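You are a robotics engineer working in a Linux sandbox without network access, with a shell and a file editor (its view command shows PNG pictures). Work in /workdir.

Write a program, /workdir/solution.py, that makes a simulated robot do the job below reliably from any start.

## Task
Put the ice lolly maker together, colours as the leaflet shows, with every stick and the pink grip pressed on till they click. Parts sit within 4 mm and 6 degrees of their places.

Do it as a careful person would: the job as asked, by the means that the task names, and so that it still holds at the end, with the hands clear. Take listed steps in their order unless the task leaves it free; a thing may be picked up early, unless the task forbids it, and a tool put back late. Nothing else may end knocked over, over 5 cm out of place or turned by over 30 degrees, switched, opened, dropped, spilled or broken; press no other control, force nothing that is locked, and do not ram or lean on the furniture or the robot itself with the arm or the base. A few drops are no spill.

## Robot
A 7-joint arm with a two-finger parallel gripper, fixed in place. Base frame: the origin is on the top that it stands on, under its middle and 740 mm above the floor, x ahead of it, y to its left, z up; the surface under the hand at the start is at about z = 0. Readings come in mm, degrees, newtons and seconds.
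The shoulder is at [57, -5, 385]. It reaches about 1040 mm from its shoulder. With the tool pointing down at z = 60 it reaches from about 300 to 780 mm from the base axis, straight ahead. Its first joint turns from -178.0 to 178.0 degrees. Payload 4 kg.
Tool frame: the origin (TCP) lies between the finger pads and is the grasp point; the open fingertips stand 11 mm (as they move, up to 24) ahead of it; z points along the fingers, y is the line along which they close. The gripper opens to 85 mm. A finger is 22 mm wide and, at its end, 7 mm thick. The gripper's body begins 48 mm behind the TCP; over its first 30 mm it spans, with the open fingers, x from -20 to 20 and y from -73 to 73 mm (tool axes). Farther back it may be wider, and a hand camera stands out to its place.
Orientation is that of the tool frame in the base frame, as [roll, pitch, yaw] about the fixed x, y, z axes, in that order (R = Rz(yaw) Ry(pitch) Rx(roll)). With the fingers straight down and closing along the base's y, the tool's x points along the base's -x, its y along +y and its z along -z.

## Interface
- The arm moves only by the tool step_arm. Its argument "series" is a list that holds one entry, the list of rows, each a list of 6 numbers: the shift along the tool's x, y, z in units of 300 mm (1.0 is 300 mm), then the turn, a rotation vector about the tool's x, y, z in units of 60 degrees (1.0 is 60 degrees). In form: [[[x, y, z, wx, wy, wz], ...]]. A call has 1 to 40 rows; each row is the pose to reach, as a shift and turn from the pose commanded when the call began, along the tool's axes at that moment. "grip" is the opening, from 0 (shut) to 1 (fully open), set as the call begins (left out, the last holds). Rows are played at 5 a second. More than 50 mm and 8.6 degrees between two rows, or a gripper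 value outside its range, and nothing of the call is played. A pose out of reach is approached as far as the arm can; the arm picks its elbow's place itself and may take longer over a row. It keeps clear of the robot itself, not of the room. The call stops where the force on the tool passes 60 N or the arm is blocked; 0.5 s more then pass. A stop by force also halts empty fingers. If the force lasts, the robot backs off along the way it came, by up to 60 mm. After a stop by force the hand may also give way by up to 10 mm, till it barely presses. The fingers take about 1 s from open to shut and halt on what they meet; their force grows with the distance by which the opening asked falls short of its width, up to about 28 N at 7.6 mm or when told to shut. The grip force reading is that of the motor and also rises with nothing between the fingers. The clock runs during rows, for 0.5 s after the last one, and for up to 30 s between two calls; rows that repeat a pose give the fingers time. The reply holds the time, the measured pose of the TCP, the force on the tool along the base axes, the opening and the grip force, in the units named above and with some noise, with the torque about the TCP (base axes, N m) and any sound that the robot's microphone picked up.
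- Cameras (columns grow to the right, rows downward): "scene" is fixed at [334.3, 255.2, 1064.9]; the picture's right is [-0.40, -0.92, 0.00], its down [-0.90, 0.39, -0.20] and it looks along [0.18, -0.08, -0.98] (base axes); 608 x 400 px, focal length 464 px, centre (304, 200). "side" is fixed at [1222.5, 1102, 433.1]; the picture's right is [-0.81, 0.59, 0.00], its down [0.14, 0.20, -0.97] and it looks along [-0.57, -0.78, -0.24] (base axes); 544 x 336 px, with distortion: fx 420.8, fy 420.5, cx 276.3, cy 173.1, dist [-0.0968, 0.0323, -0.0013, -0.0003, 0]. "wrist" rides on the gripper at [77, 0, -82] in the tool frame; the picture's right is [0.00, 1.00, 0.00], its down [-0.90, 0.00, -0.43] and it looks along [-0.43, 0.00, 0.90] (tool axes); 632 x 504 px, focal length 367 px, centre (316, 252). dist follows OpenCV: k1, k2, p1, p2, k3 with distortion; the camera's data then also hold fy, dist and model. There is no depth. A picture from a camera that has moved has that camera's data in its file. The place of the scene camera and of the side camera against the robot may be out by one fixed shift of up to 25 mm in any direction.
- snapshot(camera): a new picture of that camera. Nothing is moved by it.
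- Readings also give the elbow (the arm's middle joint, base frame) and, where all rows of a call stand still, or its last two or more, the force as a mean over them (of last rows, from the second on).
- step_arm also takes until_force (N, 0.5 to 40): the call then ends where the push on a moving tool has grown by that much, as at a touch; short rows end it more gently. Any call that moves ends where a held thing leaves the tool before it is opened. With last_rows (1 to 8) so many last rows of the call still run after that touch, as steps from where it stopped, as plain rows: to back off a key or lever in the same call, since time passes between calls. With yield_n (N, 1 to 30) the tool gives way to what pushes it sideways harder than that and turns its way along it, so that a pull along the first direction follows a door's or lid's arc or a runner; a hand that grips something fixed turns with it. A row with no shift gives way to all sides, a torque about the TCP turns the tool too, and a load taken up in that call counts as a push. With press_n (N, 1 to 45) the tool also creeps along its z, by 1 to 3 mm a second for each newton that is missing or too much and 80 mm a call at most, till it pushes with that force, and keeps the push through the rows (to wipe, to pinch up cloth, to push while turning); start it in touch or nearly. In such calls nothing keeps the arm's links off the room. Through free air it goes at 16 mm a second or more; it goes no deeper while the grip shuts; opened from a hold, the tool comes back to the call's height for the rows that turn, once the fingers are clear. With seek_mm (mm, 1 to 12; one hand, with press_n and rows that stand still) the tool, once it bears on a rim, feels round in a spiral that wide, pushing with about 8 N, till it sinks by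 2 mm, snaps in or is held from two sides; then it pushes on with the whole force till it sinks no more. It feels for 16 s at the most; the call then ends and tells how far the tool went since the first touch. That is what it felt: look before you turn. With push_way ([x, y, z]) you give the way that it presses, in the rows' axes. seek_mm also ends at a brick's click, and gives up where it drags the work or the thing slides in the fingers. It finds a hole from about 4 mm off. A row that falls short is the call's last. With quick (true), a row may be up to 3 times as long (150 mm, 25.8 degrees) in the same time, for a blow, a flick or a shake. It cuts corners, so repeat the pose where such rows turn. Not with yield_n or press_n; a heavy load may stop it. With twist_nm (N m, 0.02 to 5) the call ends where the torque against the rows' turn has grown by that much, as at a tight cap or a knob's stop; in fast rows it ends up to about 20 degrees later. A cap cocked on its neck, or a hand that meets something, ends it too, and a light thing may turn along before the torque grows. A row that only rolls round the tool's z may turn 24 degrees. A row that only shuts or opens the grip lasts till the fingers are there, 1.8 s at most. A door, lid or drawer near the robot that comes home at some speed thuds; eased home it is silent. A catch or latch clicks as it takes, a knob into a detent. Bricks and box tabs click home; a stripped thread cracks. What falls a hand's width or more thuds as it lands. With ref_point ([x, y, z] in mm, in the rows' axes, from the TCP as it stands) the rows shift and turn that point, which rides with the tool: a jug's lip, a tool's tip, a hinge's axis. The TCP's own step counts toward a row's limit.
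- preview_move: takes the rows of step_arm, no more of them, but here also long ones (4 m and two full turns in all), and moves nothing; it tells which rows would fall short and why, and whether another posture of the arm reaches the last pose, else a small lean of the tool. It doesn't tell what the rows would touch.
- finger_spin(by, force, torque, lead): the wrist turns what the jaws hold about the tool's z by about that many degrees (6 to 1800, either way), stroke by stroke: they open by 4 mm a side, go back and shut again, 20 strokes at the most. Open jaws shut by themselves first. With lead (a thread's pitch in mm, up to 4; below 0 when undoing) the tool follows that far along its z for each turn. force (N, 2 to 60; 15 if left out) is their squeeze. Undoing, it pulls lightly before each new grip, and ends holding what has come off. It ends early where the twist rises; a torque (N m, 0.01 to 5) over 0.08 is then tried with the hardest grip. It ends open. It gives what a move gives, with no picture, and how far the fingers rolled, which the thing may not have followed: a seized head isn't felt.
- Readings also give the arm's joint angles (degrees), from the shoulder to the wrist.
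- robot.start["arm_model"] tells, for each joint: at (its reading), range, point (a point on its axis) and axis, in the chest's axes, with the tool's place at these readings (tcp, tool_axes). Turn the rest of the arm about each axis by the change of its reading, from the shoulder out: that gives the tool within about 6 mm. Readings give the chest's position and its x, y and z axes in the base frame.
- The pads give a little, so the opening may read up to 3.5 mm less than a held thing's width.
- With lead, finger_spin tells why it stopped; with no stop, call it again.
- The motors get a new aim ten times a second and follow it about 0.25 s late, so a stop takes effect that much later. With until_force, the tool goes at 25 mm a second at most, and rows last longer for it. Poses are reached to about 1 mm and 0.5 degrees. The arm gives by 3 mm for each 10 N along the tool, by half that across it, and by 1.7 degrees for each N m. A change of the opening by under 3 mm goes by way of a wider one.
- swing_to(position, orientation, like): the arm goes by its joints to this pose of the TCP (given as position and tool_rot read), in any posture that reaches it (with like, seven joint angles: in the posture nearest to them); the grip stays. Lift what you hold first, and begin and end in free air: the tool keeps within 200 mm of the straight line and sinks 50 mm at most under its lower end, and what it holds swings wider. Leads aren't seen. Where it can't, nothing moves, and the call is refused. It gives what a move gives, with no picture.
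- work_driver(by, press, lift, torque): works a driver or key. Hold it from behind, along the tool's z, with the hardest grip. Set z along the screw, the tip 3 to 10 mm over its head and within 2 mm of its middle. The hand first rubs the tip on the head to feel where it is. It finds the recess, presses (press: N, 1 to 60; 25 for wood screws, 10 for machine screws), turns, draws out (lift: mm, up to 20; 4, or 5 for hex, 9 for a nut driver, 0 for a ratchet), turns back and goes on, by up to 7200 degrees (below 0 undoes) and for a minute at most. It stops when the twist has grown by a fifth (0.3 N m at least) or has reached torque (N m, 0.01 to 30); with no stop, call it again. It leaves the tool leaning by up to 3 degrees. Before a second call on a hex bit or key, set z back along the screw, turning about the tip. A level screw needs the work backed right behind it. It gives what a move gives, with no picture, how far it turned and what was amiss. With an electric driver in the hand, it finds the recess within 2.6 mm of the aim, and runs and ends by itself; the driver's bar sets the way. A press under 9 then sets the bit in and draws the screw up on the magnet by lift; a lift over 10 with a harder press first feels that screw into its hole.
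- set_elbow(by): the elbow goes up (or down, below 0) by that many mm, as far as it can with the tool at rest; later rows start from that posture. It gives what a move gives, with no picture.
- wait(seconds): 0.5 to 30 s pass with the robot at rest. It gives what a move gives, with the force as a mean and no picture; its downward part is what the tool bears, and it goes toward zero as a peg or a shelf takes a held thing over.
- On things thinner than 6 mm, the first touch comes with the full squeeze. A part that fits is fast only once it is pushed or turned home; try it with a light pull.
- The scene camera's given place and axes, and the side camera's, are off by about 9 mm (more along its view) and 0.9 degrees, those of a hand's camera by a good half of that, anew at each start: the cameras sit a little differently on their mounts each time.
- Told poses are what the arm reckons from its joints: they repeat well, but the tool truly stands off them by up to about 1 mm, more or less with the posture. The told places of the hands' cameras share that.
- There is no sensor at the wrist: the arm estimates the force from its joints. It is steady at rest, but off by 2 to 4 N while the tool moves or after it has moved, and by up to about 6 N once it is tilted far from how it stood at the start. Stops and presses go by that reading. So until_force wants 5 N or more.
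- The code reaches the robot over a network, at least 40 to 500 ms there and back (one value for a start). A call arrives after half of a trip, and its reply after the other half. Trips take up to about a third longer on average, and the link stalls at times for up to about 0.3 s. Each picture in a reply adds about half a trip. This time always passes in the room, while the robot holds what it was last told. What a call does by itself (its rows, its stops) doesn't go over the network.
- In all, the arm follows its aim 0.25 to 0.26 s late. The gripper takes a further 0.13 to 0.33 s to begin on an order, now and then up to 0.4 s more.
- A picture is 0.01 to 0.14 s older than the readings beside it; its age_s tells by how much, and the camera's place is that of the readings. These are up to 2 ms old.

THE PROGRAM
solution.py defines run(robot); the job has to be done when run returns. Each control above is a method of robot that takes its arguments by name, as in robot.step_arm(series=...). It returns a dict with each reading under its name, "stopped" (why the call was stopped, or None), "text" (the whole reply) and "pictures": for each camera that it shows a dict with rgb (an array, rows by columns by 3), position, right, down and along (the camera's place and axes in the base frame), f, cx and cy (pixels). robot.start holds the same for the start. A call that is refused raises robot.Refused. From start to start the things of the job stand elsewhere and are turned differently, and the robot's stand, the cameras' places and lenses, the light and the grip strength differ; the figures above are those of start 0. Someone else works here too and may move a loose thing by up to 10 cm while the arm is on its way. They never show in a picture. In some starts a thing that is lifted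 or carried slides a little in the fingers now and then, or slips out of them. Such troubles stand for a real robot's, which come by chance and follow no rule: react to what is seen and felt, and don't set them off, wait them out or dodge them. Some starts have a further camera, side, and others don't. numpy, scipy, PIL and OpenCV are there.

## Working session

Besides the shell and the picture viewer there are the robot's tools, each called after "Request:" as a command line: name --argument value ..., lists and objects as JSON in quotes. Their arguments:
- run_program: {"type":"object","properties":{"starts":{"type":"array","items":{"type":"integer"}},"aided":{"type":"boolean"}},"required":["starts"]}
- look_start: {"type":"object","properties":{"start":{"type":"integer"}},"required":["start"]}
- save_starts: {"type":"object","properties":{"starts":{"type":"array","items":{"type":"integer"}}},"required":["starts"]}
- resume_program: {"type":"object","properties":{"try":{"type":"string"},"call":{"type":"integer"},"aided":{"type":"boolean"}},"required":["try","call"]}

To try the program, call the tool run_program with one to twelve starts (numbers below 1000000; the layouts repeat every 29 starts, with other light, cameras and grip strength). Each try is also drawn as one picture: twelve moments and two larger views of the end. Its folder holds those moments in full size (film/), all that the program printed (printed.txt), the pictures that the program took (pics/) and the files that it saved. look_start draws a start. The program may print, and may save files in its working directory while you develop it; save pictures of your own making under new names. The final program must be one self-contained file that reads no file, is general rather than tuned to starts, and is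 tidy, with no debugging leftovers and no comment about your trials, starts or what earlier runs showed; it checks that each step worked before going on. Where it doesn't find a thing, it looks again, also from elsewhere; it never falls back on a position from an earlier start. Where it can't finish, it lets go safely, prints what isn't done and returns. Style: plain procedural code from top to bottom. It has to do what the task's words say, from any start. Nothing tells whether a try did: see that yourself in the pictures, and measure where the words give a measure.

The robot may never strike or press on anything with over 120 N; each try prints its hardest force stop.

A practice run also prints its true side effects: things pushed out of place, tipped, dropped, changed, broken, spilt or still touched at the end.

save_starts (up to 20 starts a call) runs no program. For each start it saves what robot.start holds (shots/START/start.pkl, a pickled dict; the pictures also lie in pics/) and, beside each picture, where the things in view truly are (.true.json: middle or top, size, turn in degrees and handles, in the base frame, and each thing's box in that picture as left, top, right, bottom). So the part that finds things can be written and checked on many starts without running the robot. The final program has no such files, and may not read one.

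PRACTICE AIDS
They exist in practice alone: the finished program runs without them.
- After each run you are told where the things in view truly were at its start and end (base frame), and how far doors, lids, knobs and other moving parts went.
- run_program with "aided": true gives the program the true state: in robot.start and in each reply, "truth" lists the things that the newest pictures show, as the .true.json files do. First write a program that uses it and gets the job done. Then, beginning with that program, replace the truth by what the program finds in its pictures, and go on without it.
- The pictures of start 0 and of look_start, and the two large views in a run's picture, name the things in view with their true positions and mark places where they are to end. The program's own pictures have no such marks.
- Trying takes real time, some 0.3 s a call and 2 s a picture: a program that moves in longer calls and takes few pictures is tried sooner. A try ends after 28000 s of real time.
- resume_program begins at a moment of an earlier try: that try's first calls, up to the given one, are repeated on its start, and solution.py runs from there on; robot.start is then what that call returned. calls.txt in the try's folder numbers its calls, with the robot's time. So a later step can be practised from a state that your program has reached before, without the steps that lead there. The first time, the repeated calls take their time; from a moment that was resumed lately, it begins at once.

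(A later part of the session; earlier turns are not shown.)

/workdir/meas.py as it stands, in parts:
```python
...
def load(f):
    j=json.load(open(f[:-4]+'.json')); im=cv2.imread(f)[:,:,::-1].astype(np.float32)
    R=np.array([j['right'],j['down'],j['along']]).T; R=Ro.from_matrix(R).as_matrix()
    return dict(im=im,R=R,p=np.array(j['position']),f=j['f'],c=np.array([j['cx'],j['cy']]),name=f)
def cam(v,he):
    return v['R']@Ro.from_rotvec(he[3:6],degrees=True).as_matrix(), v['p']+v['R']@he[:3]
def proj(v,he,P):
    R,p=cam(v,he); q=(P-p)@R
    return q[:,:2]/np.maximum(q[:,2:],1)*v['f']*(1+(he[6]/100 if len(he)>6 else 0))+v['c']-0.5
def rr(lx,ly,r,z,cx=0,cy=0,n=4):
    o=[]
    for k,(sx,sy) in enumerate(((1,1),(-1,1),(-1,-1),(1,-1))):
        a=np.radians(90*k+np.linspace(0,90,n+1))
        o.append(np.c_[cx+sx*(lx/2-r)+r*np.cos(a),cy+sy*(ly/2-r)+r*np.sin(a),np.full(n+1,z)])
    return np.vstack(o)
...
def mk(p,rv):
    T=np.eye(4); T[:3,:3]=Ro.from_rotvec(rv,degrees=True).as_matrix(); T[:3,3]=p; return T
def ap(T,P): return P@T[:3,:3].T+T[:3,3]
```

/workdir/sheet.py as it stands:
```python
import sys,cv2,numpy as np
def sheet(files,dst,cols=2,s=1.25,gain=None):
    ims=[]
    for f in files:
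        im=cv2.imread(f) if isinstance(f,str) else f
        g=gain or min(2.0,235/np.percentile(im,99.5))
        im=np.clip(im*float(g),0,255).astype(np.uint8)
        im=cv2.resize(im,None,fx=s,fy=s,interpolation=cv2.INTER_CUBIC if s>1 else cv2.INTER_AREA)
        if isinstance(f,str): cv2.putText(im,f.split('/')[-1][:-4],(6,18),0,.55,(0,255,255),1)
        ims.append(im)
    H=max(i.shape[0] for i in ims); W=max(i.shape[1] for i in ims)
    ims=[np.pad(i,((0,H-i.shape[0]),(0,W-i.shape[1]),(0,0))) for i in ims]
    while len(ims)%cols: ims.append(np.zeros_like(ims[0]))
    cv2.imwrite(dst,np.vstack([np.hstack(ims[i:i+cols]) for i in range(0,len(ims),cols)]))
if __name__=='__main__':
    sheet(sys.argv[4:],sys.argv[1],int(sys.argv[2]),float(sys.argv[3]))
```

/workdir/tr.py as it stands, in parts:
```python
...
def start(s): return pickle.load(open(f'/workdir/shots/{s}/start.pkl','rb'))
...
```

View /workdir/v/a.png

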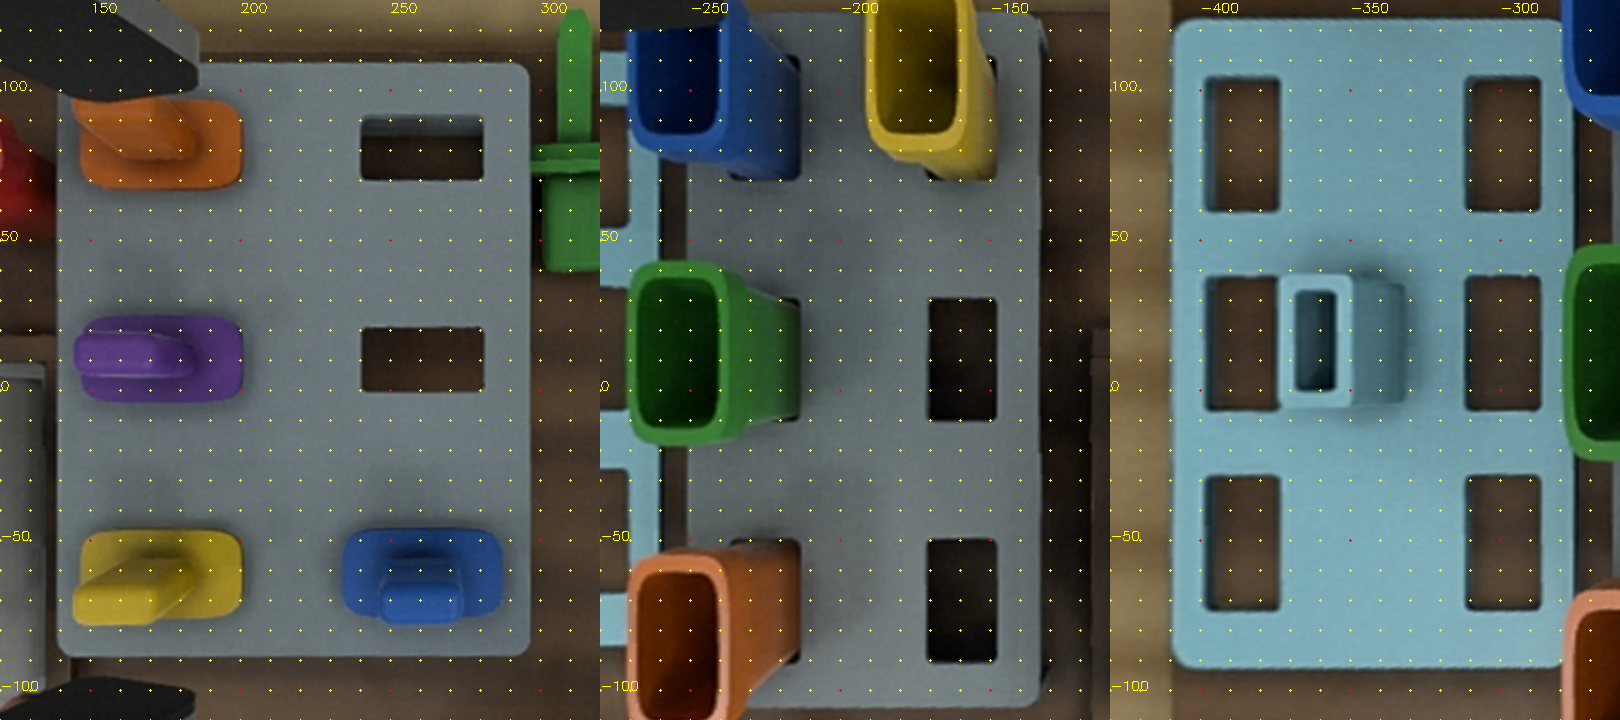

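```bash
cd /workdir; cat >> meas.py <<'E'
def loft(secs,cx=0,cy=0): return np.vstack([rr(a,b,max(r,.01),z,cx,cy) for a,b,r,z in secs])
def rbox(lx,ly,z0,z1,r,cx=0,cy=0,bottom=True):
    a=np.radians([0,30,60,90]); s=[(lx-2*r*(1-np.cos(t)),ly-2*r*(1-np.cos(t)),r*np.cos(t),z1-r+r*np.sin(t)) for t in a]
    s+=[(l,m,q,z0+z1-z) for l,m,q,z in s] if bottom else [(lx,ly,r,z0)]
    return loft(s,cx,cy)
def planes(V):
    e=ConvexHull(V).equations; return np.unique(np.round(e,4),axis=0)
def hidden(P,o,pl,m=0.3):
    D=o-P; L=np.linalg.norm(D,axis=1,keepdims=True); D=D/L
    a=P@pl[:,:3].T+pl[:,3]+m; b=D@pl[:,:3].T
    with np.errstate(all='ignore'): t=-a/b
    lo=np.where(b<0,t,-1e9).max(1); hi=np.where(b>0,t,1e9).min(1)
    return np.maximum(lo,0)<np.minimum(hi,L[:,0])
FM=None
def samples(v,he,items,step=4,mask=None):
    """items: list of (kind,V,tag); returns index triples into the stacked vertices."""
    R,o=cam(v,he); out=[]; off=0
    PL=[(k,planes(V),tag) for k,(kind,V,tag) in enumerate(items) if kind in 'so']
    for k,(kind,V,tag) in enumerate(items):
        uv=proj(v,he,V)
        if kind!='o' and ((V-o)@R[:,2]).min()>20:
            idx=cv2.convexHull(uv.astype(np.float32),returnPoints=False).ravel() if kind=='s' else np.arange(len(V))
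            I,J=idx,np.roll(idx,-1); ln=np.linalg.norm(uv[J]-uv[I],axis=1); cs=np.r_[0,np.cumsum(ln)]
            s=np.arange(step/2,min(cs[-1],5000),step); e=np.searchsorted(cs,s)-1; t=(s-cs[e])/ln[e]; i,j=I[e],J[e]
            P=V[i]+(V[j]-V[i])*t[:,None]; q=proj(v,he,P); d=(uv[j]-uv[i])/ln[e][:,None]; n=np.c_[d[:,1],-d[:,0]]
            n*=np.sign(((q-uv.mean(0))*n).sum(1))[:,None]
            H,W=v['im'].shape[:2]; ok=(q[:,0]>6)&(q[:,0]<W-7)&(q[:,1]>6)&(q[:,1]<H-7)
            if mask is not None: ok&=~mask[np.clip(q[:,1],0,H-1).astype(int),np.clip(q[:,0],0,W-1).astype(int)]
            for k2,pl,tag2 in PL:
                if k2==k or not ok.any(): continue
                if kind=='s' and tag2==tag:
                    h=cv2.convexHull(proj(v,he,items[k2][1]).astype(np.float32))
                    for a in np.where(ok)[0]: ok[a]=cv2.pointPolygonTest(h,tuple(q[a]+n[a]*2.5),False)<0
                else: ok[ok]=~hidden(P[ok],o,pl)
            out.append(np.c_[i+off,j+off,t,q,n,np.full(len(t),k)][ok])
        off+=len(V)
    return np.vstack(out)
def search(v,S,L):
    s=np.arange(-L-1,L+1.01,.25); uv=(S[:,None,3:5]+S[:,None,5:7]*s[None,:,None]).astype(np.float32)
    tn=np.c_[-S[:,6],S[:,5]].astype(np.float32)[:,None]
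    pr=sum(cv2.remap(v['im'],uv+tn*k,None,cv2.INTER_CUBIC,borderMode=cv2.BORDER_REPLICATE) for k in (-1,0,1))/3
    pr=(np.maximum(pr,0)/255)**v.get('gam',1.0)*255
    g=np.linalg.norm(pr[:,4:]-pr[:,:-4],axis=2); s=s[2:-2]
    k=np.argmax(g*np.exp(-.5*(s/L*1.3)**2),1); r=np.arange(len(k))
    for _ in range(3):
        k=np.clip(k,1,len(s)-2); k=k+np.argmax(np.c_[g[r,k-1],g[r,k],g[r,k+1]],1)-1
    ok=(k>1)&(k<len(s)-2)&(g[r,k]>9); k=np.clip(k,1,len(s)-2)
    a,b,c=g[r,k-1],g[r,k],g[r,k+1]
    return s[k]+.25*np.clip((a-c)/(2*(a-2*b+c)-1e-6),-1,1),ok
def fingermask(shape):
    m=np.zeros(shape[:2],np.uint8)
    for s in (1,-1):
        p=np.array([[0,440],[50,420],[120,330],[145,315],[182,315],[190,370],[140,490],[120,504],[0,504]])
        if s<0: p[:,0]=632-p[:,0]
        cv2.fillPoly(m,[p],1)
    return m>0
def fit(views,model,par,free,Ls=(5,3,2,1.5),mask=None,verbose=True,pervw=False):
    def he_of(p): return np.array([p['h%d'%i] for i in range(7)])
    for L in Ls:
        items=model(par); he=he_of(par); D=[]
        for v in views:
            S=samples(v,he,items,mask=v.get('mask',mask))
            if len(S)==0: continue
            d,ok=search(v,S,L); S=S[ok]; D.append((v,S,(S[:,3:5]*S[:,5:7]).sum(1)+d[ok]))
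        def res(x,split=False):
            p=dict(par); p.update(zip(free,x)); V=np.vstack([i[1] for i in model(p)]); he=he_of(p); o=[]
            for v,S,tg in D:
                i,j=S[:,0].astype(int),S[:,1].astype(int)
                o.append((proj(v,he,V[i]+(V[j]-V[i])*S[:,2:3])*S[:,5:7]).sum(1)-tg)
            return o if split else np.r_[np.concatenate(o),(x-x0)*.3]
        x0=np.array([par[k] for k in free],float)
        r=least_squares(res,x0,loss='cauchy',f_scale=max(.4,L/5),max_nfev=8,diff_step=None)
        par.update(zip(free,r.x))
        if verbose: print(L,len(r.fun),'med',np.median(abs(r.fun)).round(3))
    if pervw: print([(d[0]['name'][-13:-10],np.median(abs(o)).round(2)) for d,o in zip(D,res(r.x,True)) if len(o)])
    return par
def overlay(v,he,items,s=2,box=None,mask=None,gain=1.5):
    S=samples(v,he,items,step=3,mask=mask); im=np.clip(v['im'][:,:,::-1]*gain,0,255).astype(np.uint8)
    x0,y0,x1,y1=box or (0,0,im.shape[1],im.shape[0])
    im=cv2.resize(im[y0:y1,x0:x1],None,fx=s,fy=s,interpolation=cv2.INTER_CUBIC)
    for q in S[:,3:5]: cv2.circle(im,(int((q[0]+.5-x0)*s*16-8),int((q[1]+.5-y0)*s*16-8)),12,(255,255,0),-1,cv2.LINE_AA,4)
    return im
E
cat > fit1.py <<'E'
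from meas import *
import pickle
par={f'h{i}':0. for i in range(7)}
par.update(bx=527,by=117,bz=0,ba=-135,bra=0,brb=0,
 sx=217.5,sy=10.5,sl=156,sw=197,sz=80,spx=85,spy=70,shx=41,shy=21.5,
 mx=-192,my=10.5,ml=117,mw=230,mz=50,mpx=65,mpy=80,mhx=23,mhy=41,
 dx=-342,dy=15,da=90,dl=214,dw=132,dr=8,dz=24,dpx=66,dpy=86,dhx=44.5,dhy=25,slx=40,sly=22,slz=46,six=31,siy=13,
 tx=0,ty=-54,wx=105,wt=6,wl=132,wz=108,px=30,py=12,pz=138,qx=25,qy=6,qz=144,kx=200,ky=-63,kt=4,kz=50,
 Mx=50,My=28,Mr=8,Mh=12,Mx2=44,My2=24,Mx3=38,My3=18,Mr2=5,Mix=42,Miy=20,Mir=4,
 Sx=52,Sy=29,Sr=8,St=3,Hx=24,Hy=11,Hz=42,Hr=3,Px=41,Py=19,Pr=5,Pz=6,Px2=39,Py2=17,Bx=12,By=3,Bz=55,Bc=6,Bx2=5,
 Gx=72,Gy=16,Gz=42,Gr=4,Kx=40,Ky=22,Kz=30,Kr=2,Nx=30,Ny=12)
M={'red':(107,72,14),'ora':(-224,-70,90),'yel':(-160,91,90),'gre':(-225,10,90),'blu':(-225,91,90),'pur':(-78,57,58)}
for k,(x,y,a) in M.items(): par.update({k+'Mx':x,k+'My':y,k+'Ma':a})
S={'ora':(175,81),'yel':(175,-59),'blu':(260,-59),'pur':(175,10)}
for k,(x,y) in S.items(): par.update({k+'Sx':x,k+'Sy':y,k+'Sa':0})
for k,(x,y,a) in {'red':(28,69,-151),'gre':(319,95,2)}.items():
    R=Ro.from_euler('xz',[102,a],degrees=True); o=np.array([x,y,36])+R.apply([0,0,6.5])
    par.update({k+'Sx':o[0],k+'Sy':o[1],k+'Sz':o[2],k+'Sa':a,k+'St':102})
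par.update(gx=383,gy=72,ga=-46)
def mould(p,low=0):
    f=low/(80-p['Mh']); mx=p['Mx3']+(p['Mx2']-p['Mx3'])*f; my=p['My3']+(p['My2']-p['My3'])*f
    return [('s',loft([(p['Mx'],p['My'],p['Mr'],80),(p['Mx'],p['My'],p['Mr'],80-p['Mh'])])),('s',loft([(p['Mx2'],p['My2'],p['Mr2'],80-p['Mh']),(mx,my,p['Mr2'],low)])),('r',rr(p['Mix'],p['Miy'],p['Mir'],80.01))]
def stick(p,full=True):
    o=[('s',loft([(p['Sx'],p['Sy'],p['Sr'],0),(p['Sx'],p['Sy'],p['Sr'],p['St'])])),('s',rbox(p['Hx'],p['Hy'],p['St'],p['Hz'],p['Hr'],bottom=False))]
    if full: o+=[('s',loft([(p['Px'],p['Py'],p['Pr'],0),(p['Px2'],p['Py2'],p['Pr'],-p['Pz'])])),('s',loft([(p['Bx'],p['By'],1,-p['Pz']),(p['Bx'],p['By'],1,p['Bc']-p['Bz']),(p['Bx2'],p['By'],1,-p['Bz'])]))]
    return o
def grip(p): return [('s',rbox(p['Gx'],p['Gy'],p['Gz'],56,p['Gr'])),('s',loft([(p['Kx'],p['Ky'],p['Kr'],0),(p['Kx'],p['Ky'],p['Kr'],p['Kz'])])),('s',loft([(p['Nx'],p['Ny'],2,p['Kz']),(p['Nx'],p['Ny'],2,p['Gz'])]))]
def model(p):
    B=mk([p['bx'],p['by'],p['bz']],[0,0,p['ba']])@mk([0,0,0],[p['bra'],p['brb'],0]); o=[]
    def add(L,T,tag): o.extend((k,ap(B@T,V),tag) for k,V in L)
    for c in 'sm':
        T=mk([p[c+'x'],p[c+'y'],0],[0,0,0])
        add([('r',rr(p[c+'l'],p[c+'w'],5,p[c+'z']))]+[('r',rr(p[c+'hx'],p[c+'hy'],2,p[c+'z'],i*p[c+'px']/2,j*p[c+'py'])) for i in(-1,1) for j in(-1,0,1)]+[('o',loft([(p[c+'l'],p[c+'w'],5,p[c+'z']-z) for z in (0,4)]))],T,c)
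    add([('r',rr(p['dl'],p['dw'],p['dr'],p['dz']))]+[('r',rr(p['dhx'],p['dhy'],2,p['dz'],i*p['dpx'],j*p['dpy']/2)) for i in(-1,0,1) for j in(-1,1)]+[('r',rr(p['slx'],p['sly'],3,p['slz'])),('r',rr(p['six'],p['siy'],1,p['slz'])),('o',loft([(p['slx'],p['sly'],3,z) for z in (24,p['slz'])]))],mk([p['dx'],p['dy'],0],[0,0,p['da']]),'d')
    T=mk([p['tx'],p['ty'],0],[0,0,0])
    for s in (-1,1): add([('r',rr(p['wt'],p['wl'],1,p['wz'],s*p['wx'])),('o',loft([(p['wt'],p['wl'],1,z) for z in (24,p['wz'])],s*p['wx']))],T,'w')
    add([('s',loft([(p['px'],p['py'],.5,25),(p['px'],p['py'],.5,p['pz']),(p['qx'],p['qy'],.5,p['qz'])])),('r',rr(p['qx'],p['qy'],.5,p['qz']))],T,'p')
    add([('s',loft([(p['kx'],p['kt'],1,z) for z in (25,p['kz'])],0,p['ky']))],T,'k')
    for k in M: add(mould(p),mk([p[k+'Mx'],p[k+'My'],20],[0,0,p[k+'Ma']]),k+'M')
    for k in S: add(stick(p,False),mk([p[k+'Sx'],p[k+'Sy'],p['sz']],[0,0,p[k+'Sa']]),k+'S')
    for k in ('red','gre'): add(stick(p),mk([p[k+'Sx'],p[k+'Sy'],p[k+'Sz']],[0,0,p[k+'Sa']])@mk([0,0,0],[p[k+'St'],0,0]),k+'S')
    add(grip(p),mk([p['gx'],p['gy'],20],[0,0,p['ga']]),'g')
    return o
if __name__=='__main__':
    views=[load(f) for f in sorted(glob.glob('runs/003_start0/pics/*_wrist.png'))[1:-1]]
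    fm=fingermask(views[0]['im'].shape)
    fixed={'bx','by','ba','bra','brb','h6','sz'}
    fit(views,model,par,[f'h{i}' for i in range(6)],Ls=(6,4),mask=fm)
    fit(views,model,par,[k for k in par if k not in fixed],Ls=(6,4,3,2,1.5),mask=fm,pervw=True)
    print({k:round(float(x),2) for k,x in par.items()}); pickle.dump(par,open('par1.pkl','wb'))
E
time python3 fit1.py
```

```text
6 17004 med 1.013
4 16504 med 0.877
6 17208 med 0.372
4 16901 med 0.267
3 16731 med 0.243
2 16537 med 0.225
1.5 16431 med 0.219
[('002', np.float64(0.28)), ('004', np.float64(0.24)), ('007', np.float64(0.26)), ('009', np.float64(0.19)), ('012', np.float64(0.22)), ('014', np.float64(0.29)), ('018', np.float64(0.17)), ('021', np.float64(0.24)), ('023', np.float64(0.16)), ('025', np.float64(0.16)), ('029', np.float64(0.22)), ('031', np.float64(0.4)), ('034', np.float64(0.28)), ('036', np.float64(0.2)), ('038', np.float64(0.22)), ('041', np.float64(0.24)), ('044', np.float64(0.24)), ('046', np.float64(0.22)), ('049', np.float64(0.21)), ('051', np.float64(0.16))]
{'h0': 0.78, 'h1': 0.03, 'h2': 1.45, 'h3': -0.01, 'h4': -0.13, 'h5': 0.12, 'h6': 0.0, 'bx': 527.0, 'by': 117.0, 'bz': 0.53, 'ba': -135.0, 'bra': 0.0, 'brb': 0.0, 'sx': 218.11, 'sy': 9.81, 'sl': 156.28, 'sw': 196.11, 'sz': 80.0, 'spx': 85.17, 'spy': 69.94, 'shx': 41.14, 'shy': 21.95, 'mx': -192.02, 'my': 10.0, 'ml': 116.61, 'mw': 230.36, 'mz': 49.94, 'mpx': 64.99, 'mpy': 80.02, 'mhx': 23.68, 'mhy': 41.31, 'dx': -341.75, 'dy': 15.38, 'da': 89.91, 'dl': 214.69, 'dw': 132.66, 'dr': 8.4, 'dz': 24.22, 'dpx': 66.05, 'dpy': 86.17, 'dhx': 45.21, 'dhy': 25.47, 'slx': 40.06, 'sly': 22.3, 'slz': 46.3, 'six': 30.46, 'siy': 12.71, 'tx': 0.55, 'ty': -55.04, 'wx': 105.86, 'wt': 6.15, 'wl': 131.81, 'wz': 108.23, 'px': 30.38, 'py': 12.21, 'pz': 138.03, 'qx':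 23.96, 'qy': 6.96, 'qz': 143.81, 'kx': 203.83, 'ky': -63.29, 'kt': 3.69, 'kz': 45.0, 'Mx': 50.28, 'My': 27.42, 'Mr': 8.24, 'Mh': 12.08, 'Mx2': 44.11, 'My2': 22.64, 'Mx3': 35.89, 'My3': 19.23, 'Mr2': 5.45, 'Mix': 41.26, 'Miy': 22.42, 'Mir': 6.86, 'Sx': 52.09, 'Sy': 28.16, 'Sr': 8.4, 'St': 3.95, 'Hx': 24.43, 'Hy': 11.97, 'Hz': 42.2, 'Hr': 4.65, 'Px': 44.01, 'Py': 19.31, 'Pr': 5.07, 'Pz': 5.98, 'Px2': 34.52, 'Py2': 20.29, 'Bx': 12.57, 'By': 1.46, 'Bz': 54.85, 'Bc': 6.48, 'Bx2': 6.51, 'Gx': 72.18, 'Gy': 18.38, 'Gz': 40.35, 'Gr': 4.97, 'Kx': 40.06, 'Ky': 21.92, 'Kz': 41.67, 'Kr': 2.39, 'Nx': 30.0, 'Ny': 12.0, 'redMx': 107.64, 'redMy': 71.9, 'redMa': 13.73, 'oraMx': -224.7, 'oraMy': -69.9, 'oraMa': 89.77, 'yelMx': -159.51, 'yelMy': 90.08, 'yelMa': 89.74, 'greMx': -224.63, 'greMy': 10.22, 'greMa': 90.15, 'bluMx': -224.51, 'bluMy': 90.25, 'bluMa': 90.25, 'purMx': -78.43, 'purMy': 57.0, 'purMa': 58.27, 'oraSx': 175.67, 'oraSy': 79.94, 'oraSa': -0.1, 'yelSx': 175.59, 'yelSy': -60.21, 'yelSa': 0.02, 'bluSx': 260.63, 'bluSy': -60.17, 'bluSa': -0.12, 'purSx': 175.61, 'purSy': 9.68, 'purSa': -0.07, 'redSx': 25.33, 'redSy': 74.43, 'redSz': 35.79, 'redSa': -151.5, 'redSt': 102.86, 'greSx': 319.15, 'greSy': 88.41, 'greSz': 35.41, 'greSa': 1.86, 'greSt': 102.87, 'gx': 383.65, 'gy': 71.69, 'ga': -45.99}
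real	0m59.412s
user	1m6.661s
sys	0m0.464s
```

```bash
cd /workdir; python3 - <<'E'
from fit1 import *
from sheet import sheet
par=pickle.load(open('par1.pkl','rb')); he=np.array([par['h%d'%i] for i in range(7)])
P='runs/003_start0/pics/'; it=model(par)
L=[('025',(110,60,300,230)),('025',(350,0,560,160)),('031',(300,180,440,350)),('051',(240,120,510,380)),('049',(200,120,510,350)),('014',(240,150,400,310))]
o=[]
for n,b in L:
    v=load(P+n+'_wrist.png'); s=520/max(b[2]-b[0],b[3]-b[1]); o.append(overlay(v,he,it,s,b))
sheet(o,'v/a.png',3,1.0,1)
E
```

```text
(no output)
```

View /workdir/v/a.png

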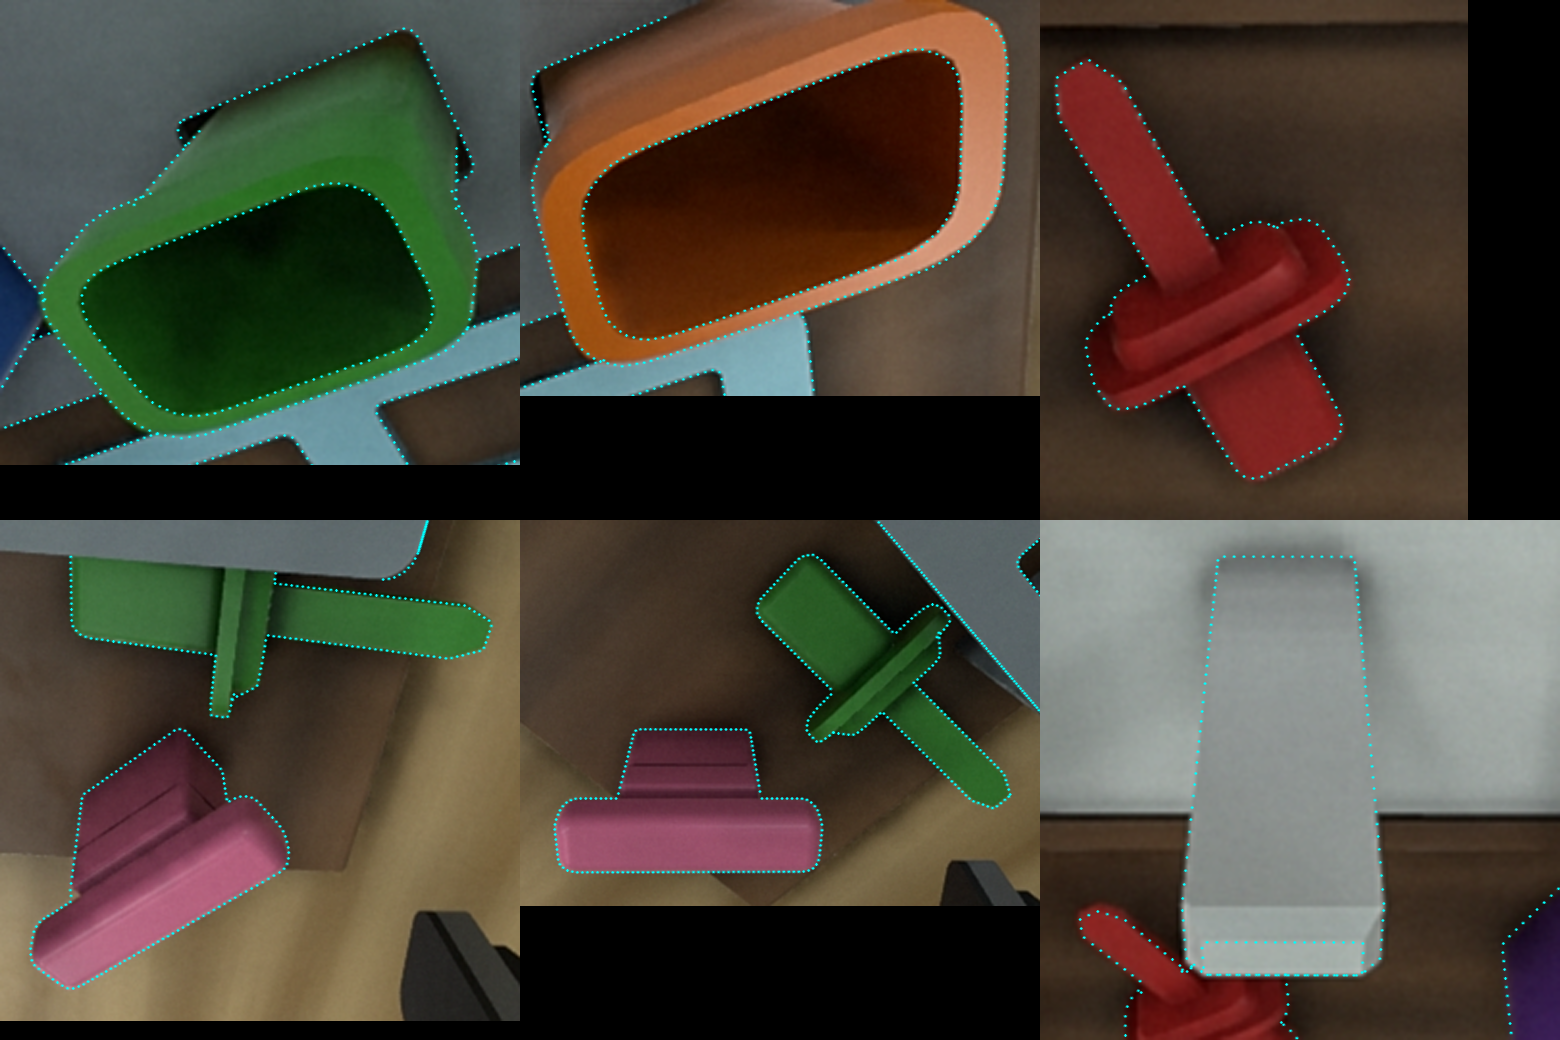

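```bash
cd /workdir
python3 - <<'E'
from tr import *
from scipy.spatial.transform import Rotation as Ro
np.set_printoptions(suppress=True,precision=3)
for s in (0,1,22):
    m=start(s)['arm_model']; P=np.array(m['point']); A=np.array(m['axis']); q=np.array(m['at']); t=np.array(m['tcp']); X=np.array(m['tool_axes']).T
    A/=np.linalg.norm(A,axis=1)[:,None]
    for i in range(7):
        R=Ro.from_rotvec(-A[i]*q[i],degrees=True).as_matrix()
        P[i+1:]=(P[i+1:]-P[i])@R.T+P[i]; A[i+1:]=A[i+1:]@R.T; t=R@(t-P[i])+P[i]; X=R@X
    print(q); print(np.c_[P,A]); print(t); print(X)
for s in range(29): print(s,start(s)['joint angles'])
E
```

```text
[-33.15  41.77 -55.18  88.6   35.98  68.71 151.44]
[[  60.       0.    -128.3      0.       0.       1.   ]
 [  60.033   -5.353   -0.       0.       1.       0.   ]
 [  60.019  -11.767  210.359   -0.      -0.      -1.   ]
 [  60.084   -5.343  420.749    0.       1.      -0.   ]
 [  60.028    1.059  629.146   -0.      -0.      -1.   ]
 [  60.11     1.231  735.029   -0.       1.      -0.   ]
 [  60.094    1.385  902.529   -0.      -0.      -1.   ]]
[  60.043    1.353 1044.529]
[[-1.  0.  0.]
 [-0. -1.  0.]
 [ 0.  0.  1.]]
[-114.44   27.38    6.09   84.91   -3.01   67.86  -59.01]
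[[  60.       0.    -128.3      0.       0.       1.   ]
 [  60.024   -5.371    0.      -0.       1.       0.   ]
 [  59.982  -11.738  210.344    0.      -0.      -1.   ]
 [  60.017   -5.335  420.741   -0.       1.      -0.   ]
 [  59.985    1.031  629.178    0.      -0.      -1.   ]
 [  59.979    1.175  735.111   -0.       1.      -0.   ]
 [  59.974    1.346  902.511    0.       0.      -1.   ]]
[  60.008    1.33  1044.611]
[[-1.  0. -0.]
 [-0. -1. -0.]
 [-0. -0.  1.]]
[ 97.72  31.44 -19.05  80.89  10.48  69.4   62.16]
[[  60.       0.    -128.3      0.       0.       1.   ]
 [  59.982   -5.346    0.       0.       1.       0.   ]
 [  59.978  -11.742  210.386   -0.       0.      -1.   ]
 [  60.005   -5.349  420.8      0.       1.       0.   ]
 [  59.998    1.035  629.193    0.       0.      -1.   ]
 [  60.049    1.122  735.108    0.       1.       0.   ]
 [  59.979    1.285  902.508   -0.       0.      -1.   ]]
[  59.993    1.294 1044.608]
[[-1.  0.  0.]
 [-0. -1. -0.]
 [ 0. -0.  1.]]
0 [-33.2, 41.8, -55.2, 88.6, 36.0, 68.7, 151.4]
1 [-114.4, 27.4, 6.1, 84.9, -3.0, 67.9, -59.0]
2 [-20.1, 21.6, -45.8, 96.8, 16.4, 68.6, 150.3]
3 [24.7, 35.5, 45.7, 91.3, -27.4, 64.9, -152.5]
4 [21.1, 26.4, 42.3, 83.8, -18.0, 76.8, -157.7]
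5 [-3.4, 30.8, 33.1, 83.3, -17.2, 70.9, -141.7]
6 [18.0, 36.2, 49.1, 90.7, -29.1, 66.6, -142.5]
7 [-28.9, 39.2, -59.8, 95.9, 36.5, 66.6, 139.5]
8 [35.3, 18.9, -9.2, 111.1, 3.8, 50.2, 133.4]
9 [40.0, 23.4, -7.9, 100.2, 3.7, 56.7, 130.7]
10 [17.8, 36.3, 49.1, 90.8, -29.1, 66.5, -142.4]
11 [13.6, 39.6, -26.4, 73.8, 17.4, 70.5, 139.6]
12 [28.0, 24.6, -16.1, 80.8, 6.8, 75.6, 135.6]
13 [16.9, 39.5, -23.0, 78.4, 15.8, 65.3, 138.2]
14 [41.3, 17.2, -5.0, 94.3, 1.6, 68.6, 133.3]
15 [23.5, 35.3, 45.3, 91.2, -27.0, 65.0, -151.8]
16 [-17.3, 20.5, 22.1, 102.0, -8.8, 59.2, -137.3]
17 [-30.6, 27.1, 13.4, 97.5, -7.3, 56.3, -133.3]
18 [-44.6, 24.4, 4.6, 100.0, -2.3, 55.7, -129.8]
19 [-33.8, 41.8, -67.0, 82.0, 38.5, 81.1, 146.4]
20 [21.3, 30.9, 49.5, 82.3, -23.6, 77.5, -150.8]
21 [38.8, 23.9, -8.9, 95.5, 4.1, 60.9, 131.0]
22 [97.7, 31.4, -19.1, 80.9, 10.5, 69.4, 62.2]
23 [-3.0, 38.4, 34.7, 82.0, -22.6, 66.6, -139.1]
24 [6.9, 34.3, 41.6, 90.2, -24.4, 64.8, -139.7]
25 [14.8, 33.5, 50.8, 85.9, -26.5, 73.2, -141.0]
26 [-1.9, 19.2, -38.9, 106.0, 13.9, 59.5, 137.4]
27 [-23.4, 21.4, -51.1, 93.2, 17.2, 73.7, 149.3]
28 [-19.5, 20.5, -52.0, 97.6, 17.1, 70.2, 143.4]
```

```bash
cd /workdir
cat > probe_head.py <<'E'
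import numpy as np, pickle, time
from scipy.spatial.transform import Rotation as Ro
np.set_printoptions(suppress=True,precision=2,linewidth=200)
def mk(p=(0,0,0),rv=(0,0,0)):
    T=np.eye(4); T[:3,:3]=Ro.from_rotvec(rv,degrees=True).as_matrix(); T[:3,3]=p; return T
inv=np.linalg.inv
def pose(r):
    T=np.eye(4); T[:3,:3]=Ro.from_euler('xyz',r['tool_rot'],degrees=True).as_matrix(); T[:3,3]=r['position']; return T
LO=np.array([-175,-126,-175,2,-175,-117,-175.]); HI=np.array([175,126,175,145,175,117,175.])
SW=np.radians(np.arange(-75,76,15))
def zyz(R):
    a=np.arctan2(R[...,1,2],R[...,0,2]); b=np.arccos(np.clip(R[...,2,2],-1,1)); c=np.arctan2(R[...,2,1],-R[...,2,0])
    return [np.stack([a,b,c],-1),np.stack([a+np.pi,-b,c+np.pi],-1)]
def unit(v): return v/np.linalg.norm(v,axis=-1,keepdims=True)
def ik(T):
    a,b=420.8,314.3; W=T[:3,3]-309.5*T[:3,2]-[60,0,385]; d=np.linalg.norm(W); u=W/d
    if d>a+b: return np.zeros((0,7))
    q4=np.arccos((d*d-a*a-b*b)/(2*a*b)); al=np.arccos((a*a+d*d-b*b)/(2*a*d))
    v=unit([0,0,1]-u[2]*u); w=np.cross(u,v)
    e=np.cos(al)*u+np.sin(al)*(np.cos(SW)[:,None]*v+np.sin(SW)[:,None]*w); f=unit(W-a*e); x=unit(f-(f*e).sum(1)[:,None]*e); y=np.cross(e,x)
    R3=np.stack([x,y,e],-1); R4=np.stack([np.cross(y,f),y,f],-1); Rw=R4.transpose(0,2,1)@T[:3,:3]@np.diag([-1,-1,1])
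    Q=np.vstack([np.c_[s*[1,1,-1],np.full(len(SW),q4),h*[-1,1,-1]] for s in zyz(R3) for h in zyz(Rw)])
    return (np.degrees(Q)+180)%360-180
def best(T):
    Q=ik(T); m=np.minimum(Q-LO,HI-Q).min(1); c=np.maximum(0,25-m)*8+abs(Q[:,2])*.5+abs(Q[:,4])*.3+1e4*(m<2)
    return Q[np.argmin(c)]
def tip(o): return 11+np.sqrt(57.5**2-(o/2-5.5)**2)-44
DOWN=mk(rv=(180,0,0))
def tool(p,yaw,lean=0):
    "yaw: direction of tool x (camera side); lean>0: fingers point toward the camera side (camera on top)"
    return mk(p,(0,0,yaw))@mk(rv=(0,-lean,0))@DOWN
S={}
def show(tag,r,T=None):
    e=(inv(T)@pose(r)) if T is not None else np.eye(4)
    x=[l for l in r['text'].split('\n') if l.split(':')[0] not in ('t','position','tool_rot','wrist_force','torque','opening','grasp_force','joint angles','elbow','chest position','chest axes','mean force',"joints allow a turn about the tool's z of",'truth')]
    print(tag,r['t'],'p',(inv(S['B'])@pose(r))[:3,3],'err',e[:3,3],Ro.from_matrix(e[:3,:3]).as_rotvec(degrees=True),'F',r.get('mean force',r['wrist_force']),'o',r['opening'],r['grasp_force'],'q',np.round(r['joint angles']).astype(int),r['stopped'] or '',[l[:200] for l in x] or '')
def go(T,step=40,hold=2,tag='go',**kw):
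    T=S['B']@T; D=inv(S['T'])@T; d=D[:3,3]; w=Ro.from_matrix(D[:3,:3]).as_rotvec(degrees=True)
    n=int(max(1,np.ceil(np.linalg.norm(d)/step),np.ceil(np.linalg.norm(w)/8)))
    rows=[list(np.r_[d*k/n/300,w*k/n/60]) for k in range(1,n+1)]; rows+=[rows[-1]]*hold
    r=S['robot'].step_arm(series=[rows],**kw); show(tag,r,T); S['r']=r
    S['T']=T if (np.linalg.norm(pose(r)[:3,3]-T[:3,3])<2 and not r['stopped']) else pose(r)
    return r
def here(): return inv(S['B'])@S['T']
def swing(T):
    T=S['B']@T; q=best(T); t=time.time()
    try: r=S['robot'].swing_to(position=list(T[:3,3]),orientation=list(Ro.from_matrix(T[:3,:3]).as_euler('xyz',degrees=True)),like=list(q))
    except S['robot'].Refused as e: print('REFUSED',e,np.round(q)); return go(inv(S['B'])@T)
    show(f'swing {np.round(q).astype(int)} {time.time()-t:.1f}s',r,T); S['T']=T; S['r']=r; return r
def grip(o,n=1): return go(here(),hold=n-1,grip=o/85,tag='grip')
def snap(c='wrist'): return S['robot'].snapshot(camera=c)
def up(T,z): return mk((0,0,z))@T
def back(T,d): return T@mk((0,0,-d))
def init(robot,B):
    S.update(robot=robot,T=pose(robot.start),B=B)
E
cat probe_head.py > solution.py; cat >> solution.py <<'E'
def run(robot):
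    init(robot,mk((527,117,0),(0,0,-135)))
    # fingers at several openings against the white stand
    swing(tool((0,-54,260),90))
    go(tool((30,-54,200),0))
    for o in (85,60,40,25,12,0): grip(o); snap()
    go(tool((0,-54,280),90)); grip(85)
    # robot foot
    swing(tool((300,-200,260),150)); snap(); snap('scene'); snap('side')
    swing(tool((250,-330,260),-150)); snap()
    # tip height
    swing(tool((340,-60,200),90))
    for o in (0,40):
        grip(o); go(tool((345,-60,20+tip(o)+8),90)); r=go(tool((345,-60,20+tip(o)-6),90),step=1,hold=0,until_force=5,tag='touch'); show('w',robot.wait(seconds=.5)); print('expected',20+tip(o)); go(tool((345,-60,100),90))
    go(tool((340,-60,280),90)); grip(60)
    # deck
    G=tool((-342,15.3,36),180,25)@mk((0,0,-(tip(40)-7)))
    swing(up(G,200)); snap(); snap('side'); go(up(G,50)); snap(); go(G,step=15); snap(); grip(0); snap()
    go(up(G,20),step=5); snap(); go(up(G,220)); snap(); snap('side')
    H=inv(mk((-342,15.3,20),(0,0,90)))@G
    D=mk((0.5,-55,104+4),(0,0,0))@H
    swing(up(D,130)); snap(); go(up(D,45)); snap(); snap('side')
    go(up(D,-3),step=2,hold=0,until_force=8,tag='deck down'); show('w',robot.wait(seconds=.5)); snap()
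    grip(55); go(back(here(),80)); snap(); go(up(here(),100)); snap(); snap('side')
E
```

```text
(no output)
```

Request:
run_program --starts '[0]'

```text
start 0: the program crashed; ended at 49 s after 27 calls; force stops 0; side effects: none; picture: runs/004_start0/film.png
truly, at the start (base frame, mm): pale blue deck plate middle [779.0, 348.0, 33.0], turned -45.0 degrees; red lolly mould middle [502.0, -10.0, 60.0], turned -121.0 degrees; orange lolly mould middle [636.0, 325.0, 60.0], turned -45.0 degrees; yellow lolly mould middle [704.0, 166.0, 60.0], turned -45.0 degrees; green lolly mould middle [693.0, 269.0, 60.0], turned -45.0 degrees; blue lolly mould middle [750.0, 212.0, 60.0], turned -45.0 degrees; purple lolly mould middle [623.0, 132.0, 60.0], turned -77.0 degrees; red lolly stick middle [556.0, 48.0, 36.0], turned 74.0 degrees; orange lolly stick middle [460.0, -64.0, 74.0], turned -135.0 degrees; yellow lolly stick middle [361.0, 35.0, 74.0], turned -135.0 degrees; green lolly stick middle [369.0, -176.0, 36.0], turned -133.0 degrees; blue lolly stick middle [301.0, -25.0, 74.0], turned -135.0 degrees; purple lolly stick middle [410.0, -14.0, 74.0], turned -135.0 degrees; pink carrying grip middle [307.0, -205.0, 48.0], turned 179.0 degrees; walnut drying board middle [527.0, 117.0, 40.0], turned -135.0 degrees; white lolly stand middle [488.0, 155.0, 82.0], turned -135.0 degrees
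truly, at the end (base frame, mm): pale blue deck plate middle [779.0, 348.0, 33.0], turned -45.0 degrees; red lolly mould middle [502.0, -10.0, 60.0], turned -121.0 degrees; orange lolly mould middle [636.0, 325.0, 60.0], turned -45.0 degrees; yellow lolly mould middle [704.0, 166.0, 60.0], turned -45.0 degrees; green lolly mould middle [693.0, 269.0, 60.0], turned -45.0 degrees; blue lolly mould middle [750.0, 212.0, 60.0], turned -45.0 degrees; purple lolly mould middle [623.0, 132.0, 60.0], turned -77.0 degrees; red lolly stick middle [556.0, 48.0, 36.0], turned 74.0 degrees; orange lolly stick middle [460.0, -64.0, 74.0], turned -135.0 degrees; yellow lolly stick middle [361.0, 35.0, 74.0], turned -135.0 degrees; green lolly stick middle [369.0, -176.0, 36.0], turned -133.0 degrees; blue lolly stick middle [301.0, -25.0, 74.0], turned -135.0 degrees; purple lolly stick middle [410.0, -14.0, 74.0], turned -135.0 degrees; pink carrying grip middle [307.0, -205.0, 48.0], turned 179.0 degrees; white lolly stand middle [488.0, 155.0, 82.0], turned -135.0 degrees; walnut drying board middle [527.0, 117.0, 40.0], turned -135.0 degrees
 -0.   0.1] F [0.21, -0.59, -0.34] o 0.0 21.5 q [  34   33   24  108  -18   44 -136]  
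go 28.0 p [  0.14 -53.6  280.3 ] err [ 0.4   0.14 -0.3 ] [0.1 0.1 0.1] F [-0.06, 0.24, 0.19] o 0.0 20.6 q [ 21  27   2  96  -1  57 -64]  
grip 30.1 p [  0.21 -53.53 280.2 ] err [ 0.47  0.21 -0.2 ] [0.1 0.  0.2] F [0.47, 0.47, 0.6] o 85.2 0.1 q [ 21  27   2  96  -1  57 -64]  
REFUSED it found no way there; nothing moved [ 22. -13.   0. 149.   0.  44.  -7.]
go 33.1 p [ 273.37 -187.1   261.9 ] err [29.51 -2.14 -1.9 ] [-0.   0.1  5.4] F [1.1, -0.4, -0.3] o 85.2 0.1 q [ -1  -9 -19 145  -4  43  -5]  ['out of reach, approached as far as the arm can: row 9 (row 9: joint 4 at its end (1 is at the shoulder); short by 30.0 mm and 5.0 degrees)']
swing [ 72  -3   0 142   0  41   3] 2.1s 37.8 p [ 249.47 -330.22  260.1 ] err [ 0.57  0.08 -0.1 ] [ 0.2  0.1 -0.2] F [1.2, -0.9, -0.3] o 85.2 0.1 q [ 63  -3  -8 142  -1  42   5]  
swing [-24  11   0 146   0  23 -21] 3.6s 44.8 p [339.69 -59.96 200.4 ] err [ 0.04 -0.31 -0.4 ] [-0.1 -0.2  0.1] F [0.6, 0.4, 0.2] o 85.2 0.1 q [-64  16 -47 145  27  27 -52]  
grip 46.8 p [339.69 -59.82 200.4 ] err [ 0.18 -0.31 -0.4 ] [-0.1 -0.2  0.1] F [1.07, -0.21, 0.61] o 0.0 22.0 q [-63  16 -47 145  27  27 -52]  
go 48.4 p [339.69 -59.54 197.2 ] err [   0.46   -5.31 -144.96] [-0.1 -0.2 -0. ] F [0.1, -0.5, -0.5] o 0.0 22.4 q [-73  23 -62 145  42  31 -70]  ['out of reach, approached as far as the arm can: row 1 (row 1: joint 4 at its end (1 is at the shoulder); short by 34.0 mm and 0.0 degrees)']
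Traceback (most recent call last):
  File "solution.py", line 69, in run
    grip(o); go(tool((345,-60,20+tip(o)+8),90)); r=go(tool((345,-60,20+tip(o)-6),90),step=1,hold=0,until_force=5,tag='touch'); show('w',robot.wait(seconds=.5)); print('expected',20+tip(o)); go(tool((345,-60,100),90))
                                                   ~~^^^^^^^^^^^^^^^^^^^^^^^^^^^^^^^^^^^^^^^^^^^^^^^^^^^^^^^^^^^^^^^^^^^^^^^^
  File "solution.py", line 41, in go
    r=S['robot'].step_arm(series=[rows],**kw); show(tag,r,T); S['r']=r
Refused: the rows must be a list of 1 to 40 entries
```

```bash
cd /workdir; cut -c1-260 runs/004_start0/printed.txt | head -4; cat probe_head.py > solution.py; cat >> solution.py <<'E'
def run(robot):
    init(robot,mk((527,117,0),(0,0,-135)))
    swing(tool((-40,-220,260),150))
    for o in (0,40):
        grip(o); go(tool((-40,-220,tip(o)+8),150)); r=go(tool((-40,-220,tip(o)-6),150),step=1,hold=0,until_force=5,tag='touch'); show('w',robot.wait(seconds=.5)); print('expected',tip(o)); go(tool((-40,-220,100),150))
    go(tool((-40,-220,280),150)); grip(60)
    # deck
    G=tool((-342,15.3,36),180,25)@mk((0,0,-(tip(40)-7)))
    swing(up(G,150)); snap(); snap('side'); go(up(G,50)); snap(); go(G,step=15); snap(); grip(0); snap()
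    go(up(G,20),step=5); snap(); go(up(G,200)); snap(); snap('side')
    H=inv(mk((-342,15.3,20),(0,0,90)))@G
    D=mk((0.5,-55,104+4),(0,0,0))@H
    swing(up(D,130)); snap(); go(up(D,45)); snap(); snap('side')
    go(up(D,-3),step=2,hold=0,until_force=8,tag='deck down'); show('w',robot.wait(seconds=.5)); snap()
    grip(55); go(back(here(),80)); snap(); go(up(here(),100)); snap(); snap('side')
    # red mould
    grip(42); M=mk((107.6,71.9,20),(0,0,13.7)); H=tool((0,0,70+tip(28)),180); G=M@H
    swing(up(G,150)); go(up(G,50)); snap(); go(G,step=15); grip(0); snap(); go(up(G,150)); snap()
    D=mk((-65.5,-12,112-68),(0,0,0))@H
    swing(up(D,120)); snap(); snap('side'); go(up(D,75)); snap(); go(up(D,15),step=5,hold=0,until_force=8); go(up(D,-3),step=2,hold=0,until_force=8,tag='mould down'); snap()
    grip(42); go(up(here(),80)); snap()
    # orange mould
    go(up(here(),60)); grip(64); M=mk((-224.5,-70,20),(0,0,90)); H=tool((0,0,70+tip(50)),90); G=M@H
    swing(up(G,150)); go(up(G,50)); snap(); go(G,step=15); grip(0); snap(); go(up(G,150)); snap()
    D=mk((0.5,-12,112-68),(0,0,0))@H
    swing(up(D,120)); snap(); go(up(D,75)); snap(); go(up(D,15),step=5,hold=0,until_force=8); go(up(D,-3),step=2,hold=0,until_force=8,tag='mould down'); snap()
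    grip(58); go(up(here(),80)); snap()
    # orange stick
    go(up(here(),60)); grip(40); M=mk((175.5,80,80),(0,0,0)); H=tool((0,0,8+tip(12)),180); G=M@H
    swing(up(G,150)); go(up(G,60)); snap(); go(G,step=15); grip(0); snap(); go(up(G,150)); snap()
    D=mk((0.5,-12,124),(0,0,0))@H
    swing(up(D,120)); snap(); snap('side'); go(up(D,65)); snap(); go(up(D,12),step=5,hold=0,until_force=8); snap(); go(up(D,-3),step=1,hold=0,until_force=6,tag='stick down'); snap()
    for k in range(10): go(up(here(),-1.5),tag='press')
    snap(); go(up(here(),8),step=2); grip(40); go(up(here(),80)); snap()
    # grip
    go(up(here(),60)); M=mk((383.6,71.7,20),(0,0,-46)); H=tool((0,0,34+tip(18)),180); G=M@H
    swing(up(G,200)); go(up(G,60)); snap(); go(G,step=15); grip(0); snap(); go(up(G,220)); snap()
    D=mk((0.5,-55,130),(0,0,180))@H
    swing(up(D,120)); snap(); snap('side'); go(up(D,25)); snap(); go(up(D,-3),step=1,hold=0,until_force=6,tag='grip down'); snap()
    for k in range(10): go(up(here(),-1.5),tag='press')
    snap(); go(up(here(),8),step=2); grip(40); go(up(here(),80)); snap(); snap('side')
E
```

```text
swing [ 20  29   0  97   0  54 -65] 8.8s 11.6 p [ -0.28 -54.16 260.3 ] err [-0.16 -0.28 -0.3 ] [ 0.2 -0.1 -0.3] F [0.4, -1.1, -1.1] o 85.2 0.1 q [ 21  28   1  97  -1  54 -64]  
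go 15.1 p [ 30.33 -53.95 199.6 ] err [ 0.33 -0.05  0.4 ] [-0.1 -0.   0.1] F [0.47, -0.09, -0.28] o 85.2 0.1 q [  34   33   24  108  -18   44 -136]  
grip 16.0 p [ 30.19 -53.81 199.7 ] err [ 0.19 -0.19  0.3 ] [-0.1 -0.   0.1] F [0.18, -0.2, -0.39] o 85.2 0.1 q [  34   33   24  107  -18   44 -136]  
grip 18.1 p [ 30.19 -53.81 199.7 ] err [ 0.19 -0.19  0.3 ] [-0.1 -0.   0.1] F [-0.14, -0.81, -0.39] o 60.5 0.0 q [  34   33   24  107  -18   44 -136]  
```

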